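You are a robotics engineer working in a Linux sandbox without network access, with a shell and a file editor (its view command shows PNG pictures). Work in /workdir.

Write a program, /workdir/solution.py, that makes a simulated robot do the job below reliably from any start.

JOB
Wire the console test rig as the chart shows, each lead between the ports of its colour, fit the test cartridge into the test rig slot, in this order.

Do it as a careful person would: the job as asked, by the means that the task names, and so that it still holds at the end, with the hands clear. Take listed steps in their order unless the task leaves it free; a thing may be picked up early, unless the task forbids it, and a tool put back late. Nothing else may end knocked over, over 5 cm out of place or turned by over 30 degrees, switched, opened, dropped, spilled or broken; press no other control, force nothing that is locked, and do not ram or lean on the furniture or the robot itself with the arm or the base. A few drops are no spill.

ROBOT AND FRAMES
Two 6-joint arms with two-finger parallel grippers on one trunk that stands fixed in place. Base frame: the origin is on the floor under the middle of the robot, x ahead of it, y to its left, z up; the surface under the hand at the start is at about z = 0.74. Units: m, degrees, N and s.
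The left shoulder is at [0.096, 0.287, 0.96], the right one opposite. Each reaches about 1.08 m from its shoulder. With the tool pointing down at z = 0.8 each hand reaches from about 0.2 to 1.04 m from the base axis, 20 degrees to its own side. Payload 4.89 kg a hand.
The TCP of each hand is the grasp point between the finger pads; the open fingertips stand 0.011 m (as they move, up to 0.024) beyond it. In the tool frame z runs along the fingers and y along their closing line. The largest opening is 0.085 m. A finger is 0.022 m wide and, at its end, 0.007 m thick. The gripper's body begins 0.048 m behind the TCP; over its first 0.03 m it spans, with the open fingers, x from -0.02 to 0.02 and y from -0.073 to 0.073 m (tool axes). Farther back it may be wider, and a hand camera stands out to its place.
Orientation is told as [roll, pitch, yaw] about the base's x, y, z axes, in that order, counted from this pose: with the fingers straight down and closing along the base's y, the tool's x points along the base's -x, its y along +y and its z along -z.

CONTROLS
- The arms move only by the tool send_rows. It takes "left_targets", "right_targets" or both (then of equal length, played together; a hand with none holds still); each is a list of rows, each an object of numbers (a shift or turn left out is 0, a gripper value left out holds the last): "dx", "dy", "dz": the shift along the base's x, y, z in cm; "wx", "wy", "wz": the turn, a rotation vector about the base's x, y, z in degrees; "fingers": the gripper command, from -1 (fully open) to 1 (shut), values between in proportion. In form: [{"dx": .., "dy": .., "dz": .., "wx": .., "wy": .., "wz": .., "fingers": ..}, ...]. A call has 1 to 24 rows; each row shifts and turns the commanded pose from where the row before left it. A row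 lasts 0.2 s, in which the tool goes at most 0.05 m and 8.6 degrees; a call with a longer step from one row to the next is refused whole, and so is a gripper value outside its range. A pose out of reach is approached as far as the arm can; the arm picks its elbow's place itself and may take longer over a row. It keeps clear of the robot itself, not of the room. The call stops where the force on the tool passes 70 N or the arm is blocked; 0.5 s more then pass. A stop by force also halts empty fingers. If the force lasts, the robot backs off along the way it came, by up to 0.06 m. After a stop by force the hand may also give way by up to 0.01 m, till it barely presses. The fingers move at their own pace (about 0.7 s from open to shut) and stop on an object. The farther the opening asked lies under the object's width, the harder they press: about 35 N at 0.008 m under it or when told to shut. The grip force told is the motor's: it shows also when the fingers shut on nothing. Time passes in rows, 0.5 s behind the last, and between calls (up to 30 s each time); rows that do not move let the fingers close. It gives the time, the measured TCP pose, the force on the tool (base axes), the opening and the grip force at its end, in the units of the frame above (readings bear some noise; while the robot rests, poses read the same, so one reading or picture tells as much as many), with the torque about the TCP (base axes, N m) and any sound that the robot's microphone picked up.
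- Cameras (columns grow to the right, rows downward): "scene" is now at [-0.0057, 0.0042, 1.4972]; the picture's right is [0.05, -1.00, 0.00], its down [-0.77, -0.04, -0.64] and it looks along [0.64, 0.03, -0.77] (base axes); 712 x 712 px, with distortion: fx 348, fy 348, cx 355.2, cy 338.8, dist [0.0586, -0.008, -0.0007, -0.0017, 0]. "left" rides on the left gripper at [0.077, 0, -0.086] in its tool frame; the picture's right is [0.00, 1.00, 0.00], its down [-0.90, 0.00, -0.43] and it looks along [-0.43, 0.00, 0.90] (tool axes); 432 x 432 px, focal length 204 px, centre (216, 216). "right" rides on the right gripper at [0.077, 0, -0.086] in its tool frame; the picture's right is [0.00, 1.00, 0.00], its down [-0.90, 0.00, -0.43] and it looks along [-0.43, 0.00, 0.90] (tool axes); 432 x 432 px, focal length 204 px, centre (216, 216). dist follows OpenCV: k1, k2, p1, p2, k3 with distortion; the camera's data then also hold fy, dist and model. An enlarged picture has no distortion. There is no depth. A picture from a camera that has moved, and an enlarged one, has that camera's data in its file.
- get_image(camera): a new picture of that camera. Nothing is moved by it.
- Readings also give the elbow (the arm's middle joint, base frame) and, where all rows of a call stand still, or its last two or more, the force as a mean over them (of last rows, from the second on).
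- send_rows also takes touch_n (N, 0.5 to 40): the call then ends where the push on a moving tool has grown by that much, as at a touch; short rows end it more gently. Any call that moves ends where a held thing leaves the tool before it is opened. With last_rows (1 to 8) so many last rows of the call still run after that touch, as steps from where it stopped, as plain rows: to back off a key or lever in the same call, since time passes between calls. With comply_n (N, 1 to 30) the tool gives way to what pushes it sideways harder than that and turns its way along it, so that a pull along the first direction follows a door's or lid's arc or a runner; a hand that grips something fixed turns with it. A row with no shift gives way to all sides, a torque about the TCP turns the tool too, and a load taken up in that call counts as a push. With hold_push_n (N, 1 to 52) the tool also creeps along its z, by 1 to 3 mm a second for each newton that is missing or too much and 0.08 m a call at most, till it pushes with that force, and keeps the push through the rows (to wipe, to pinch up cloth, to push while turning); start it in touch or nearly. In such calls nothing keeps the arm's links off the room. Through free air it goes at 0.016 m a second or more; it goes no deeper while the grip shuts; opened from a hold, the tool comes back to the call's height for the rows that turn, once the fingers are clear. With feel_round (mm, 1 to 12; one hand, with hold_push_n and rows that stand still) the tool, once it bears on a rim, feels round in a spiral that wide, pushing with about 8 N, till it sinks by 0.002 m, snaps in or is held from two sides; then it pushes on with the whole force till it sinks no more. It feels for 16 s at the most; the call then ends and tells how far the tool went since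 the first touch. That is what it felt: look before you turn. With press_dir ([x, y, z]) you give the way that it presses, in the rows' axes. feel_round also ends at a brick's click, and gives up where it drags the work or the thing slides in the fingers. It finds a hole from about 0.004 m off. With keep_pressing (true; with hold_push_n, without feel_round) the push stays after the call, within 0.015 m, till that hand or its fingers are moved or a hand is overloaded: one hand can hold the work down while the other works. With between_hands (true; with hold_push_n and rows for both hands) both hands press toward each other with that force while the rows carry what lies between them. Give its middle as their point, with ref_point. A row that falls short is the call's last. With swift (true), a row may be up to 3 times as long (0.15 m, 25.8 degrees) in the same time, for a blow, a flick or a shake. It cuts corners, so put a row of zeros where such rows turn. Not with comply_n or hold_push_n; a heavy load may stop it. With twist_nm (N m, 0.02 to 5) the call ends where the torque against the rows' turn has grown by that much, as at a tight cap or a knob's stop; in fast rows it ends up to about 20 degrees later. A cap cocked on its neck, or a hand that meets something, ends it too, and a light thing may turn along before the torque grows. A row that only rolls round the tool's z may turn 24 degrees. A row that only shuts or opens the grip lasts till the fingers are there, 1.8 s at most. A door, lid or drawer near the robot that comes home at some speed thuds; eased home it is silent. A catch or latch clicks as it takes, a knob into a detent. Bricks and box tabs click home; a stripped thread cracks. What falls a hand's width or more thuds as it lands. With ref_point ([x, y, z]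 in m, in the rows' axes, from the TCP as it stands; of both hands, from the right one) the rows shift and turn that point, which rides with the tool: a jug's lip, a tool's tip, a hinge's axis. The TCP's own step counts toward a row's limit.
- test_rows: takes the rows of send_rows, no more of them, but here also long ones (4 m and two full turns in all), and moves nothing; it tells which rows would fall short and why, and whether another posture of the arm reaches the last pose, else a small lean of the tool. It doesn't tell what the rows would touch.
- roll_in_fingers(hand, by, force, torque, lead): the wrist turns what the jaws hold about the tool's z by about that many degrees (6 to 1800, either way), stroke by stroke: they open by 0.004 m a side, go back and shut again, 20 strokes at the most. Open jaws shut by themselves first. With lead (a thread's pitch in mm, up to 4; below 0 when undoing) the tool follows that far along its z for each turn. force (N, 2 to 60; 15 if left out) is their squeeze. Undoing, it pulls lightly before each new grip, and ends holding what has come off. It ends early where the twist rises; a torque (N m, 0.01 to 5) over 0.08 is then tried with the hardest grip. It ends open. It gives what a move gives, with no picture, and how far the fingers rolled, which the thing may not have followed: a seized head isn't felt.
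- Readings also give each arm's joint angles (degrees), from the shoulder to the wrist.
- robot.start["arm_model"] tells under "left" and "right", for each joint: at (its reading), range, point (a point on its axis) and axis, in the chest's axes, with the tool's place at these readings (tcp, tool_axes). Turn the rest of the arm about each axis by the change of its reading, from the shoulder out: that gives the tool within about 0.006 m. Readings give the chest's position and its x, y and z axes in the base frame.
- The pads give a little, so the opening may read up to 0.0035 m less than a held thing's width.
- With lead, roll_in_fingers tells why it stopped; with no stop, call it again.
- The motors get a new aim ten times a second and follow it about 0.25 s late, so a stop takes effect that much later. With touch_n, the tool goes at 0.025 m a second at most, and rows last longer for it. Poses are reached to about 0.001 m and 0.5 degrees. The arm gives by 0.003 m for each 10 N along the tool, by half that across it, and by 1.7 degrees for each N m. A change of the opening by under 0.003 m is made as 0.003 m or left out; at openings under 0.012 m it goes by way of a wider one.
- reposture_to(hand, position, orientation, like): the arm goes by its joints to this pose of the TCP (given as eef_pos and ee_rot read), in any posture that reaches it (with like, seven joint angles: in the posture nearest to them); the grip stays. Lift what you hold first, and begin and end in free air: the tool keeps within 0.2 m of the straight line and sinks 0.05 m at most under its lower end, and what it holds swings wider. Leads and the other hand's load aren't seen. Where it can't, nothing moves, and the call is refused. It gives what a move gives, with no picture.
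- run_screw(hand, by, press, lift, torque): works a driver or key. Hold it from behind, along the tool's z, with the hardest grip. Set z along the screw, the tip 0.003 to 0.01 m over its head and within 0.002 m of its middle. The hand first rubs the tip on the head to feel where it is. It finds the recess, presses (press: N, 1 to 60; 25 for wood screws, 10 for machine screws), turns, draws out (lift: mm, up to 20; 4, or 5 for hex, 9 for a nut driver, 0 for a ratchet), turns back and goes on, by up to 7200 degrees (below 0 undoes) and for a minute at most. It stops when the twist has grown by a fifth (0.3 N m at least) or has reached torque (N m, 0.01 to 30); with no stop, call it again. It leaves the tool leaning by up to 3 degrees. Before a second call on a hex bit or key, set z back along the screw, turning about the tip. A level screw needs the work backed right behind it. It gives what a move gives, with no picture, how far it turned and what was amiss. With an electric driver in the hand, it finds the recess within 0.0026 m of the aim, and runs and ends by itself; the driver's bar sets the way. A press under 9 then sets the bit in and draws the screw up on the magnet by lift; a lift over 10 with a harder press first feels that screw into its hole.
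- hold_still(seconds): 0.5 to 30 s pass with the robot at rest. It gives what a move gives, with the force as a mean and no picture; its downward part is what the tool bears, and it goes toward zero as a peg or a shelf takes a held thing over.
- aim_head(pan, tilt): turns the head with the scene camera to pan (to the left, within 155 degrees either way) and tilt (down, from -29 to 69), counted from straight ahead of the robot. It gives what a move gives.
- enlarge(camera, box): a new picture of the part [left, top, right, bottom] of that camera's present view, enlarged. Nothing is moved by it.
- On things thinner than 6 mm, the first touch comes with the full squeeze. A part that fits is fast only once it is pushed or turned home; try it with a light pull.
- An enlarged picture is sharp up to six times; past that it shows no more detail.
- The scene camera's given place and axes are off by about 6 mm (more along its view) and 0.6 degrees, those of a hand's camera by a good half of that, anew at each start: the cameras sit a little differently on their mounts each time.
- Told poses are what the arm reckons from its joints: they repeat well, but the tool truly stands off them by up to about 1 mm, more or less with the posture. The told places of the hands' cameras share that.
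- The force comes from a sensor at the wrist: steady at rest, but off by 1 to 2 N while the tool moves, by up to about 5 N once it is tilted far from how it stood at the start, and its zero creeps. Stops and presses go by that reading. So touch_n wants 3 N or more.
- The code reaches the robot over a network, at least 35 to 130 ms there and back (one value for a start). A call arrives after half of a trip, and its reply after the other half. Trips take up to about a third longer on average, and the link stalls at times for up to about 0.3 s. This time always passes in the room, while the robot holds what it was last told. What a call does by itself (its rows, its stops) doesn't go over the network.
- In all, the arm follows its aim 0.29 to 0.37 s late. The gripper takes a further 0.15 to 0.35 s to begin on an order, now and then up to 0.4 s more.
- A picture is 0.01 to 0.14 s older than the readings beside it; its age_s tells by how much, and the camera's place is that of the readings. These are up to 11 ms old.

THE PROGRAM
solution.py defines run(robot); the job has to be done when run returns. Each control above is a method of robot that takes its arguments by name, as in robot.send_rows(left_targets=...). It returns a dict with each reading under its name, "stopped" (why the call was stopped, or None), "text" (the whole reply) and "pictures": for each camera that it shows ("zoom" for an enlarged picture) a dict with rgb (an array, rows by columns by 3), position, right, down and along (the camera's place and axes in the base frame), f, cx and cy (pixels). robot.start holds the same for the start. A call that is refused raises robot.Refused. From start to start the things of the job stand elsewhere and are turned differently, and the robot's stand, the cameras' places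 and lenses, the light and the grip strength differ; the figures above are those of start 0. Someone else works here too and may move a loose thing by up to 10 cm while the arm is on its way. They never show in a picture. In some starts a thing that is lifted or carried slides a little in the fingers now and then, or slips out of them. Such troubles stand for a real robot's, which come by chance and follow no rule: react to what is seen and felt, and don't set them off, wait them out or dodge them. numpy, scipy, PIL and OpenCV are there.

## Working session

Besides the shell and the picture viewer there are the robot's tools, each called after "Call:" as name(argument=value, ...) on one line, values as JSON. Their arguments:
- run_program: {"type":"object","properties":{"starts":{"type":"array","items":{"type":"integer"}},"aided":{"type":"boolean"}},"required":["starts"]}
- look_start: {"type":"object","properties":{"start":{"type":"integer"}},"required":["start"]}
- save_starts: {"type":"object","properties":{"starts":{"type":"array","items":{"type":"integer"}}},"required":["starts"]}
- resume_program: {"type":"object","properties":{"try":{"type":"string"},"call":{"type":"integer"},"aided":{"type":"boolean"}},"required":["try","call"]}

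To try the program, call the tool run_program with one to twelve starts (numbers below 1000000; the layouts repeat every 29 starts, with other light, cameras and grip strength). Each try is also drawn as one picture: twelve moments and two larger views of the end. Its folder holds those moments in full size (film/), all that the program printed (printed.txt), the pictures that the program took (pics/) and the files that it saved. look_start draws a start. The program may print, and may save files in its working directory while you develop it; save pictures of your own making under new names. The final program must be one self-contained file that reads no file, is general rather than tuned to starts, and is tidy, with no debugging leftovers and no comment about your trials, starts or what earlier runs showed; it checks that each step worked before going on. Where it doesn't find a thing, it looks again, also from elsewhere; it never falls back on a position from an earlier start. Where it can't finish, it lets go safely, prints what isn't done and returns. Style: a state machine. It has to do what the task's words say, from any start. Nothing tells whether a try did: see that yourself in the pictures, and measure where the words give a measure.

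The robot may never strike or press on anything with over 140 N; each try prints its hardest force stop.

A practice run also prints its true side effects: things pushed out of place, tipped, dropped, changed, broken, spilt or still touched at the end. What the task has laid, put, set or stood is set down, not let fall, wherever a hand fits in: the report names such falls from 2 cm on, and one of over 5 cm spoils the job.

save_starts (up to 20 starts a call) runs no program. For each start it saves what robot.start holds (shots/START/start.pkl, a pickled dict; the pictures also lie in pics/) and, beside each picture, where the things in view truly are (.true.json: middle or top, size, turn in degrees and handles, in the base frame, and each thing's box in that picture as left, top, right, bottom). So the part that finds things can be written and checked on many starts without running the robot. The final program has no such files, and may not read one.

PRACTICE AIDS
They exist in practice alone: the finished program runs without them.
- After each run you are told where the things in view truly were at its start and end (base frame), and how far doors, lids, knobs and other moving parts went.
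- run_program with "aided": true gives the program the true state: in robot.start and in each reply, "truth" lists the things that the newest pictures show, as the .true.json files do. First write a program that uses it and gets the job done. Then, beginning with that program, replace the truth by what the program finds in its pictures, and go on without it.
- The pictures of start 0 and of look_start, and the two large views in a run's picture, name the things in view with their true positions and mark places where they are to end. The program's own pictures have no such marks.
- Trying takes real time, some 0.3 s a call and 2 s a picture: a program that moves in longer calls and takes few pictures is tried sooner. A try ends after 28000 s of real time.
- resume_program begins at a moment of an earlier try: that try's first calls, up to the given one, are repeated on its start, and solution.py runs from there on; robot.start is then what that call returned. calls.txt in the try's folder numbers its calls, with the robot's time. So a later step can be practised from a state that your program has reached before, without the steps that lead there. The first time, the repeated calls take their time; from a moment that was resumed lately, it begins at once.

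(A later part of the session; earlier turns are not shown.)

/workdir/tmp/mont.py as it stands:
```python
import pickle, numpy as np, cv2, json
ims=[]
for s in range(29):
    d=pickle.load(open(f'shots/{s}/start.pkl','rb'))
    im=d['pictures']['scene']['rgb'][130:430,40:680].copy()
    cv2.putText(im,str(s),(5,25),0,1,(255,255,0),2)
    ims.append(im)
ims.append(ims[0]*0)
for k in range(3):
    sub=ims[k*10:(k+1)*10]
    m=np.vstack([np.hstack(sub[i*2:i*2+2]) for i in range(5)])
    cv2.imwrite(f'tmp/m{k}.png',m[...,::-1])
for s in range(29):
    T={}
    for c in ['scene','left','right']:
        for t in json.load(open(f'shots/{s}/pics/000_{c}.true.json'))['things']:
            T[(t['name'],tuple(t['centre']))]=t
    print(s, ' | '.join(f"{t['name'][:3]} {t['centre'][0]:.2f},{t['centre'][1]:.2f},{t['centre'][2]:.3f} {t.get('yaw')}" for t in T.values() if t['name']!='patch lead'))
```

```bash
cd /workdir && ls -la . dev runs && cat dev/p1_head.py
```

```text
.:
total 56
drwxr-xr-x  8 agent agent  4096 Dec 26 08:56 .
drwxr-xr-x 22 root  root   4096 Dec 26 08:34 ..
drwxr-xr-x  2 agent agent  4096 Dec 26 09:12 dev
drwxr-xr-x  2 agent agent  4096 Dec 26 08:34 pics
drwxr-xr-x  9 agent agent  4096 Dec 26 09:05 runs
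drwxr-xr-x 31 agent agent  4096 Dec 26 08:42 shots
-rw-r--r--  1 agent agent 18506 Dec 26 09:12 solution.py
drwxr-xr-x  3 agent agent  4096 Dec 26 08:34 start0
drwxr-xr-x  2 agent agent  4096 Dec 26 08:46 tmp

dev:
total 72
drwxr-xr-x 2 agent agent 4096 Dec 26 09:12 .
drwxr-xr-x 8 agent agent 4096 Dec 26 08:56 ..
-rw-r--r-- 1 agent agent 2675 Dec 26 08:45 base.py
-rw-r--r-- 1 agent agent  958 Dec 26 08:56 base2.py
-rw-r--r-- 1 agent agent 1120 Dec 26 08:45 e1.py
-rw-r--r-- 1 agent agent 1253 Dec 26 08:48 e2.py
-rw-r--r-- 1 agent agent  812 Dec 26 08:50 e3.py
-rw-r--r-- 1 agent agent 2819 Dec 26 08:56 e4.py
-rw-r--r-- 1 agent agent 2476 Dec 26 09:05 e5.py
-rw-r--r-- 1 agent agent 2190 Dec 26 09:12 e6.py
-rw-r--r-- 1 agent agent  886 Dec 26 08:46 mont.py
-rw-r--r-- 1 agent agent 5176 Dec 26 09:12 p1_head.py
-rw-r--r-- 1 agent agent  595 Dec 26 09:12 p2_colour.py
-rw-r--r-- 1 agent agent 3589 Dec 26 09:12 p3_rig.py
-rw-r--r-- 1 agent agent 6956 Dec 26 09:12 p5_hand.py
-rw-r--r-- 1 agent agent 1291 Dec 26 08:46 util.py

runs:
total 36
drwxr-xr-x 9 agent agent 4096 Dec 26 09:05 .
drwxr-xr-x 8 agent agent 4096 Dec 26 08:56 ..
drwxr-xr-x 3 agent agent 4096 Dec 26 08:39 002_start1
drwxr-xr-x 4 agent agent 4096 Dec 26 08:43 004_start0
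drwxr-xr-x 4 agent agent 4096 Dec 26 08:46 005_start0
drwxr-xr-x 4 agent agent 4096 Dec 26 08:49 006_start0
drwxr-xr-x 4 agent agent 4096 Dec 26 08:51 007_start0
drwxr-xr-x 4 agent agent 4096 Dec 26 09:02 008_start0
drwxr-xr-x 4 agent agent 4096 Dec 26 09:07 009_start0
"""Wire the console test rig, then fit the test cartridge.

The program is a state machine (class Job). It finds the rig by its coloured ports,
calibrates each hand's camera on them, plugs in the five leads one plug at a time,
inspects the wiring and fits the cartridge with its label to the front.

Unless a name says otherwise, places are in the rig frame: x runs into the rig from
the plane of its ports, y along the row of ports to the left, z up from the floor.
Lengths are in metres, angles in degrees, forces in newtons.
"""
from dataclasses import dataclass
from itertools import combinations

import cv2
import numpy as np
from scipy import ndimage
from scipy.optimize import least_squares, minimize
from scipy.spatial.transform import Rotation

# ------------------------------------------------------------------ the rig and its parts

BENCH_Z = 0.740
BOARD_Z = 0.754
PORT_Z = 0.784
PORT_RADIUS = 0.0105
# The two ports (left, right) that the chart joins with the lead of each colour.
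PORTS = {
    "yellow": (0.1466, -0.0267),
    "white": (0.1016, -0.0717),
    "red": (0.0564, -0.1168),
    "black": (0.2985, 0.2066),
    "blue": (-0.1707, -0.2839),
}
# Boxes as (lowest corner, highest corner).
BOARD = ((-0.034, -0.435, BENCH_Z), (0.130, 0.435, BOARD_Z))
SUPPLY = ((0.0, 0.260, BOARD_Z), (0.100, 0.336, 0.820))
CONSOLE = ((0.0, 0.030, BOARD_Z), (0.115, 0.233, 0.816))
SCALER = ((0.0, -0.200, BOARD_Z), (0.115, 0.000, 0.816))
MONITOR = ((0.0, -0.390, BOARD_Z), (0.100, -0.225, 0.888))
COLLAR = ((0.044, 0.089, 0.816), (0.068, 0.173, 0.830))
CHART = ((0.190, -0.210, BENCH_Z), (0.300, 0.210, 1.010))
UNITS = (SUPPLY, CONSOLE, SCALER, MONITOR, COLLAR, CHART)

# ------------------------------------------------------------------ the robot

MAX_OPENING = 0.085
FINGERTIP = 0.024          # how far the nearly shut fingertips stand beyond the TCP
ROW_TIME = 0.2
POINTING_DOWN = np.diag([-1.0, 1.0, -1.0])
X, Y, Z = np.eye(3)


# ------------------------------------------------------------------ geometry

def turn(yaw=0.0, pitch=0.0):
    """The rotation that raises the x axis by pitch, then swings it left by yaw."""
    return Rotation.from_euler("yz", [-pitch, yaw], degrees=True).as_matrix()


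def tool_axes(yaw, pitch):
    """The axes of a tool whose fingers lean forward from straight down by pitch."""
    return turn(yaw, pitch) @ POINTING_DOWN


def wrap(angle):
    return (angle + 180.0) % 360.0 - 180.0


def unit(vector):
    return vector / np.linalg.norm(vector)


def point(x, y, z):
    return np.array([x, y, z], float)


def port_at(y):
    return point(0.0, y, PORT_Z)


def box_corners(box):
    return np.array([[box[i][0], box[j][1], box[k][2]]
                     for i in (0, 1) for j in (0, 1) for k in (0, 1)])


class Frame:
    """Where the rig frame lies in the base frame."""

    def __init__(self, origin=(0.0, 0.0, 0.0), yaw=0.0):
        self.origin, self.yaw, self.axes = np.array(origin, float), yaw, turn(yaw)

    def to_base(self, places):
        return self.origin + places @ self.axes.T

    def to_rig(self, places):
        return (places - self.origin) @ self.axes

    def then(self, other):
        """The frame that lies at `other` within this one."""
        return Frame(self.to_base(other.origin), self.yaw + other.yaw)


class View:
    """An undistorted picture with its camera's place.

    `mount` (shift and rotation vector, in the camera's axes) corrects the told place.
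    """

    def __init__(self, picture, frame, mount=np.zeros(6)):
        told = np.column_stack([picture[k] for k in ("right", "down", "along")])
        self.picture = picture
        self.rgb = picture["rgb"]
        self.f = picture["f"]
        self.centre = np.array([picture["cx"], picture["cy"]]) - 0.5
        self.position = frame.to_rig(picture["position"] + told @ mount[:3])
        self.axes = frame.axes.T @ told @ Rotation.from_rotvec(mount[3:]).as_matrix()

    def project(self, places):
        local = (np.asarray(places) - self.position) @ self.axes
        return self.centre + self.f * local[..., :2] / np.maximum(local[..., 2:], 1e-3)

    def ray(self, pixel):
        return unit(self.axes @ np.append((pixel - self.centre) / self.f, 1.0))

    def at_height(self, pixel, z):
        ray = self.ray(pixel)
        return self.position + ray * (z - self.position[2]) / ray[2]

    def shows(self, places, border=0):
        pixels = self.project(places)
        return np.all((pixels >= border) & (pixels <= len(self.rgb) - 1 - border), axis=-1)

    def sample(self, image, places):
        """The values of `image` (laid out like the picture) at a 2-D grid of places."""
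        pixels = self.project(places).astype(np.float32)
        return cv2.remap(image, pixels[..., 0], pixels[..., 1], cv2.INTER_LINEAR)

    def covered_by(self, bodies):
        """A mask of the pixels that convex bodies, given by their corners, cover."""
        mask = np.zeros(self.rgb.shape[:2], np.uint8)
        for corners in bodies:
            pixels = np.clip(self.project(corners), -1e5, 1e5).round().astype(np.int32)
            cv2.fillConvexPoly(mask, cv2.convexHull(pixels), 1)
        return mask.astype(bool)
```

```bash
cd /workdir && cat dev/p2_colour.py dev/p3_rig.py
```

```text
# ------------------------------------------------------------------ colours

def ramp(values, low, high):
    return np.clip((values - low) / (high - low), 0.0, 1.0)


def colour_maps(rgb):
    hsv = cv2.cvtColor(cv2.GaussianBlur(rgb.astype(np.float32) / 255, (0, 0), 0.8), cv2.COLOR_RGB2HSV)
    hue, saturation, value = hsv[..., 0], hsv[..., 1], hsv[..., 2]
    def near(centre, width):
        return ramp(abs(wrap(hue - centre)), width + 5, width - 5) * ramp(saturation, 0.35, 0.55) * ramp(value, 0.08, 0.16)
    return {"red": near(0, 22), "yellow": near(54, 16), "blue": near(222, 22)}


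# ------------------------------------------------------------------ finding the rig

def find_rig(view):
    """The rig's frame within the view's frame, from its coloured ports, or None."""
    colours = colour_maps(view.rgb)
    matches = []
    for colour in ("yellow", "red", "blue"):
        _, _, stats, centres = cv2.connectedComponentsWithStats((colours[colour] > 0.5).astype(np.uint8))
        for (_, _, _, _, area), centre in zip(stats[1:], centres[1:]):
            if view.ray(centre)[2] > -0.1:
                continue
            place = view.at_height(centre, PORT_Z)
            full = np.pi * (view.f * PORT_RADIUS / np.linalg.norm(place - view.position)) ** 2
            if 0.2 * full < area < 2.0 * full:
                matches += [(y, place[:2]) for y in PORTS[colour]]
    ys = np.array([y for y, _ in matches])
    places = np.array([place for _, place in matches])
    best, most = None, 3
    for i, j in combinations(range(len(ys)), 2):
        if abs(ys[i] - ys[j]) < 0.08:
            continue
        row = (places[i] - places[j]) / (ys[i] - ys[j])
        if abs(np.linalg.norm(row) - 1) > 0.08 or row[1] < 0.7:
            continue
        agree = np.linalg.norm(places[i] + np.outer(ys - ys[i], row) - places, axis=1) < 0.008
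        if len(set(ys[agree])) > most:
            best, most = agree, len(set(ys[agree]))
    if best is None:
        return None
    row, origin = np.polyfit(ys[best], places[best], 1)
    return Frame((*origin, 0.0), np.degrees(np.arctan2(-row[0], row[1])))


def find_port(view, y):
    """The pixel at the middle of a port, found by its point symmetry, or None."""
    step, half = 0.00025, 90
    across, up = np.meshgrid(*[np.arange(-half, half + 1) * step] * 2)
    grid = port_at(y) + across[..., None] * Y + up[..., None] * Z
    if not view.shows(port_at(y) + 0.014 * np.array([Y, -Y, Z, -Z])).all():
        return None
    patch = cv2.GaussianBlur(view.sample(view.rgb, grid).astype(np.float32), (0, 0), 1.5)
    disc = np.hypot(*np.mgrid[-48:49, -48:49]) <= 48

    def asymmetry(shift):
        part = cv2.getRectSubPix(patch, disc.shape, (half + shift[0], half + shift[1]))
        spread = part[disc].var(axis=0).sum() + 1.0
        return ((part - part[::-1, ::-1])[disc] ** 2).sum(axis=1).mean() / (2 * spread)

    start = np.array(min(((i, j) for i in range(-32, 33, 4) for j in range(-32, 33, 4)), key=asymmetry), float)
    found = minimize(asymmetry, start, method="Nelder-Mead",
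                     options={"xatol": 0.05, "initial_simplex": start + [[0, 0], [2, 0], [0, 2]]})
    if found.fun > 0.12:
        return None
    return view.project(port_at(y) + step * (found.x[0] * Y + found.x[1] * Z))


def adjust(frame, sightings):
    """The rig frame and camera mount that best explain (picture, port y, pixel) sightings.

    Also gives each sighting's miss at the port.
    """
    def solved(values):
        return frame.then(Frame(values[:3], np.degrees(values[3]))), values[4:]

    def misses(values):
        result = []
        for picture, y, pixel in sightings:
            view = View(picture, *solved(values))
            distance = np.linalg.norm(port_at(y) - view.position)
            result.append((view.project(port_at(y)) - pixel) * distance / view.f)
        return np.array(result)

    spread = np.array([0.05, 0.05, 0.001, 0.05] + [0.003] * 3 + [0.006] * 3)
    fit = least_squares(lambda v: np.r_[misses(v).ravel() / 0.0003, v / spread],
                        np.zeros(10), loss="soft_l1", x_scale=0.001)
    return *solved(fit.x), np.linalg.norm(misses(fit.x), axis=1)
```

```bash
cd /workdir && cat dev/p5_hand.py dev/e6.py dev/util.py dev/mont.py; nproc; free -g
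```

```text
# ------------------------------------------------------------------ the hands

@dataclass
class Pose:
    """A pose of the TCP."""
    position: np.ndarray
    yaw: float = 0.0
    pitch: float = 0.0

    @property
    def axes(self):
        return tool_axes(self.yaw, self.pitch)

    def shifted(self, shift):
        return Pose(self.position + shift, self.yaw, self.pitch)

    def towards(self, other, share):
        return Pose(self.position + share * (other.position - self.position),
                    self.yaw + share * (other.yaw - self.yaw),
                    self.pitch + share * (other.pitch - self.pitch))

    def carries(self, places):
        """Where places given in the tool frame lie."""
        return self.position + places @ self.axes.T


def pose_with(tool_place, place, yaw, pitch):
    """The pose that brings a place in the tool frame to `place`."""
    return Pose(place - tool_axes(yaw, pitch) @ tool_place, yaw, pitch)


class Hand:
    """One arm with its gripper and camera. It keeps track of the commanded pose."""

    def __init__(self, robot, name):
        self.robot, self.name = robot, name
        self.side = 1 if name == "left" else -1
        self.reply = robot.start
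        self.frame, self.mount = Frame(), np.zeros(6)
        self.opening = MAX_OPENING
        self.aim = self.measured()
        picture = robot.start["pictures"][name]
        camera = View(picture, self.frame)
        self.size, self.focal, self.centre = len(camera.rgb), camera.f, camera.centre + 0.5
        position, axes = self.aim
        self.eye, self.eye_axes = (camera.position - position) @ axes, axes.T @ camera.axes

    # ---- readings

    def read(self, key):
        return np.array(self.reply[f"{self.name}_{key}"])

    def measured(self):
        """The TCP's measured position and axes."""
        axes = Rotation.from_euler("xyz", self.read("ee_rot"), degrees=True).as_matrix()
        return self.frame.to_rig(self.read("eef_pos")), self.frame.axes.T @ axes @ POINTING_DOWN

    @property
    def pose(self):
        """The commanded pose, with the yaw counted as far round as the wrist is turned."""
        position, axes = self.aim
        yaw = np.degrees(np.arctan2(-axes[0, 1], axes[1, 1]))
        pitch = np.degrees(np.arctan2((turn(yaw).T @ axes)[0, 2], -axes[2, 2]))
        joints = self.read("joint angles")
        wrist = self.side * (joints[6] - joints[0]) - self.frame.yaw
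        return Pose(position, wrist + wrap(yaw - wrist), pitch)

    @property
    def width(self):
        return float(self.read("gripper_width"))

    def heard(self, sound):
        return sound in self.reply["text"].partition("heard:")[2]

    def set_frame(self, frame):
        position, axes = self.aim
        self.aim = frame.to_rig(self.frame.to_base(position)), frame.axes.T @ self.frame.axes @ axes
        self.frame = frame

    # ---- reach

    def bearing(self, pose):
        """The direction of the arm's plane (base frame) and the wrist's distance along it."""
        wrist = self.frame.to_base(pose.carries(-0.242 * Z)) - point(0.06, 0.42 * self.side, 0.96)
        out = np.sqrt(max(wrist[0] ** 2 + wrist[1] ** 2 - 0.133 ** 2, 1e-6))
        heading = np.arctan2(wrist[1], wrist[0]) + self.side * np.arctan2(0.133, out)
        return np.degrees(heading), out, wrist[2]

    def reaches(self, pose, spare=0.015):
        heading, out, up = self.bearing(pose)
        plane = turn(heading)
        link = unit(np.cross(self.frame.axes @ pose.axes[:, 2], plane[:, 1])) @ plane
        return np.hypot(out - 0.1 * link[0], up - 0.1 * link[2]) < 0.817 - spare

    def wrist_yaw(self, pose):
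        """The pose, with its yaw turned by whole turns into the wrist's range."""
        middle = self.bearing(pose)[0] - self.frame.yaw
        return Pose(pose.position, middle + np.clip(wrap(pose.yaw - middle), -168, 168), pose.pitch)

    # ---- moving

    def send(self, rows, **options):
        for first in range(0, len(rows), 24):
            self.reply = self.robot.send_rows(**{f"{self.name}_targets": rows[first:first + 24]}, **options)
            if self.reply["stopped"]:
                return False
        return True

    def follow(self, poses, opening=None, **options):
        """Go through the poses, one row each. False if the call was stopped or fell short."""
        position, axes = start = self.aim
        rows = []
        for pose in poses:
            shift = self.frame.axes @ (pose.position - position) * 100
            spin = self.frame.axes @ Rotation.from_matrix(pose.axes @ axes.T).as_rotvec(degrees=True)
            rows.append(dict(zip(("dx", "dy", "dz", "wx", "wy", "wz"), map(float, np.r_[shift, spin]))))
            position, axes = pose.position, pose.axes
        if opening is not None:
            rows[0]["fingers"] = self.command(opening)
        finished = self.send(rows, **options)
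        reached, reached_axes = self.measured()
        astray = np.degrees(Rotation.from_matrix(reached_axes @ axes.T).magnitude()) > 3
        if finished and not astray and np.linalg.norm(reached - position) < 0.006:
            self.aim = position, axes
            return True
        if "touch_n" in options and not astray:
            line = unit(position - start[0])
            self.aim = start[0] + line * ((reached - start[0]) @ line), axes
        else:
            self.aim = reached, reached_axes
        return False

    def move(self, *poses, speed=0.22, **options):
        """Go in straight lines through the poses."""
        steps, last = [], self.pose
        for pose in poses:
            count = int(np.ceil(max(np.linalg.norm(pose.position - last.position) / (speed * ROW_TIME),
                                    np.hypot(pose.yaw - last.yaw, pose.pitch - last.pitch) / 7.5, 1)))
            steps += [last.towards(pose, (i + 1) / count) for i in range(count)]
            last = pose
        return self.follow(steps, **options)

    def command(self, opening):
        self.opening = opening
        return float(np.clip(1 - 2 * opening / MAX_OPENING, -1, 1))

    def grip(self, opening):
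        self.send([{"fingers": self.command(opening)}])

    # ---- seeing

    def look(self, place, size):
        """An enlarged view, `size` pixels of the camera's picture wide, round a place."""
        position, axes = self.aim
        local = ((place - position) @ axes - self.eye) @ self.eye_axes - self.mount[:3]
        middle = np.clip(self.centre + self.focal * local[:2] / local[2], size / 2, self.size - size / 2)
        box = [float(v) for v in np.r_[middle - size / 2, middle + size / 2]]
        picture = self.robot.enlarge(camera=self.name, box=box)["pictures"]["zoom"]
        return View(picture, self.frame, self.mount)

    def viewpoint(self, place, distance, yaw, pitch):
        """The pose from which the camera sees a place clear of the fingers."""
        return pose_with(self.eye + distance * Z, place, yaw, pitch)


import pickle
def run(robot):
    H=[Hand(robot,n) for n in ('left','right')]
    out={}
    for h in H: h.move(Pose(point(0.42,0.55*h.side,1.12)))
    def scene(place,size,frame):
        v=View(robot.start['pictures']['scene'],frame); u=np.clip(v.project(place),size/2,712-size/2)
        r=robot.enlarge(camera='scene',box=[float(x) for x in np.r_[u-size/2,u+size/2]]); out.setdefault('truth',[]).append(r.get('truth'))
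        return View(r['pictures']['zoom'],frame)
    v=scene(point(0.68,0,PORT_Z),320,Frame()); fr=find_rig(v); print('scene rig',fr.origin.round(4),round(fr.yaw,2))
    out['scene']=fr.origin,fr.yaw
    for s in (1,-1): scene(point(0.03,0.5*s,BENCH_Z),200,fr)
    for h in H:
        h.set_frame(fr); s=h.side; sights=[]
        mid=0.06 if s>0 else -0.06
        for k,(y,d,yaw,pitch,size) in enumerate(((mid,0.24,0,45,300),(mid+s*0.05,0.2,-35*s,30,230),(mid+s*0.17,0.18,0,20,230),(mid,0.2,35*s,30,230),(mid-s*0.08,0.18,0,20,230))):
            P=pose_with(h.eye+d*turn(0,0)@h.eye_axes@unit(point(0,-0.05,1)),port_at(y),yaw,pitch-12)
            ok=h.move(P); v=h.look(port_at(y),size)
            if k==0:
                f2=find_rig(v); print('hand rig',f2 and (f2.origin.round(4),round(f2.yaw,2)))
                if f2: h.set_frame(h.frame.then(f2)); v=View(v.picture,h.frame)
            new=[(v.picture,yy,find_port(v,yy)) for ys in PORTS.values() for yy in ys]
            sights+=[n for n in new if n[2] is not None]; print(len(sights),ok,h.reaches(P),end=' | ')
        f,m,e=adjust(h.frame,sights); h.set_frame(f); h.mount=m
        print('\n',h.name,f.origin.round(4),round(f.yaw,2),(m*1000).round(1),'err',(e.mean()*1000).round(2),(e.max()*1000).round(2))
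        out[h.name]=(f.origin,f.yaw,m)
        h.move(Pose(point(-0.08,0.3*s,0.96)))
        for P in ([(-0.1,0.55),(0.15,0.47)] if s>0 else [(-0.04,-0.53)]):
            for pitch in range(0,45,5):
                q=h.viewpoint(point(*P,BENCH_Z),0.29,0,pitch)
                if h.reaches(q): break
            ok=h.move(q); print('over',pitch,ok,end=' '); h.look(point(*P,BENCH_Z),240)
        h.move(Pose(h.frame.to_rig(point(0.42,0.55*h.side,1.12))))
    pickle.dump(out,open('out.pkl','wb'))
import numpy as np, json, cv2, glob, os
def load(run,n,name=None):
    d=sorted(glob.glob(f'/workdir/runs/{run}*'))[-1]
    f=glob.glob(f'{d}/pics/{n:03d}_{name or "*"}.png')[0]
    j=json.load(open(f[:-4]+'.json'))
    p={k:(np.array(v) if isinstance(v,list) else v) for k,v in j.items()}
    p['rgb']=cv2.imread(f)[...,::-1].copy(); p['file']=f
    return p
def ray(c,u):
    d=c['along']+c['right']*(u[0]-c['cx'])/c['f']+c['down']*(u[1]-c['cy'])/c['f']; return d/np.linalg.norm(d)
def proj(c, P):
    d = np.asarray(P) - c['position']; z = d@c['along']
    return np.stack([c['cx']+c['f']*(d@c['right'])/z, c['cy']+c['f']*(d@c['down'])/z], -1)
def onplane(c,u,axis,val):
    d=ray(c,u); return c['position']+d*(val-c['position'][axis])/d[axis]
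def tri(obs):
    A=np.zeros((3,3));b=np.zeros(3)
    for c,u in obs:
        d=ray(c,u);M=np.eye(3)-np.outer(d,d);A+=M;b+=M@c['position']
    return np.linalg.solve(A,b)
def rect(c,o,ex,ey,w,h,res):
    X,Y=np.meshgrid((np.arange(w)-(w-1)/2)*res,(np.arange(h)-(h-1)/2)*res)
    P=np.asarray(o)+X[...,None]*np.asarray(ex)+Y[...,None]*np.asarray(ey)
    u=(proj(c,P)-0.5).astype(np.float32)
    return cv2.remap(c['rgb'],u[...,0],u[...,1],cv2.INTER_CUBIC)
def save(n,im): cv2.imwrite('/workdir/tmp/'+n+'.png',np.ascontiguousarray(im[...,::-1]))
import sys,glob,cv2,numpy as np,os
def mont(files,out,cols=3,size=432):
    ims=[]
    for f in files:
        im=cv2.imread(f); im=cv2.resize(im,(size,size),interpolation=cv2.INTER_AREA)
        cv2.putText(im,os.path.basename(f)[:-4],(3,15),0,0.5,(0,255,255),1); ims.append(im)
    while len(ims)%cols: ims.append(ims[0]*0)
    cv2.imwrite(out,np.vstack([np.hstack(ims[i:i+cols]) for i in range(0,len(ims),cols)]))
if __name__=='__main__':
    run=sorted(glob.glob(f'runs/{sys.argv[1]}*'))[-1]
    cols=int(sys.argv[2]); size=int(sys.argv[3])
    fs=sorted(glob.glob(run+'/pics/*.png'),key=lambda f:int(os.path.basename(f).split('_')[0]))
    sel=[]
    for a in sys.argv[4:]:
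        lo,hi=(map(int,a.split('-')) if '-' in a else (int(a),int(a)))
        sel+=[f for f in fs if lo<=int(os.path.basename(f).split('_')[0])<=hi]
    mont(sel,'tmp/a.png',cols,size); print(run,len(sel))
2
               total        used        free      shared  buff/cache   available
Mem:               3           0           3           0           0           3
Swap:              0           0           0
```

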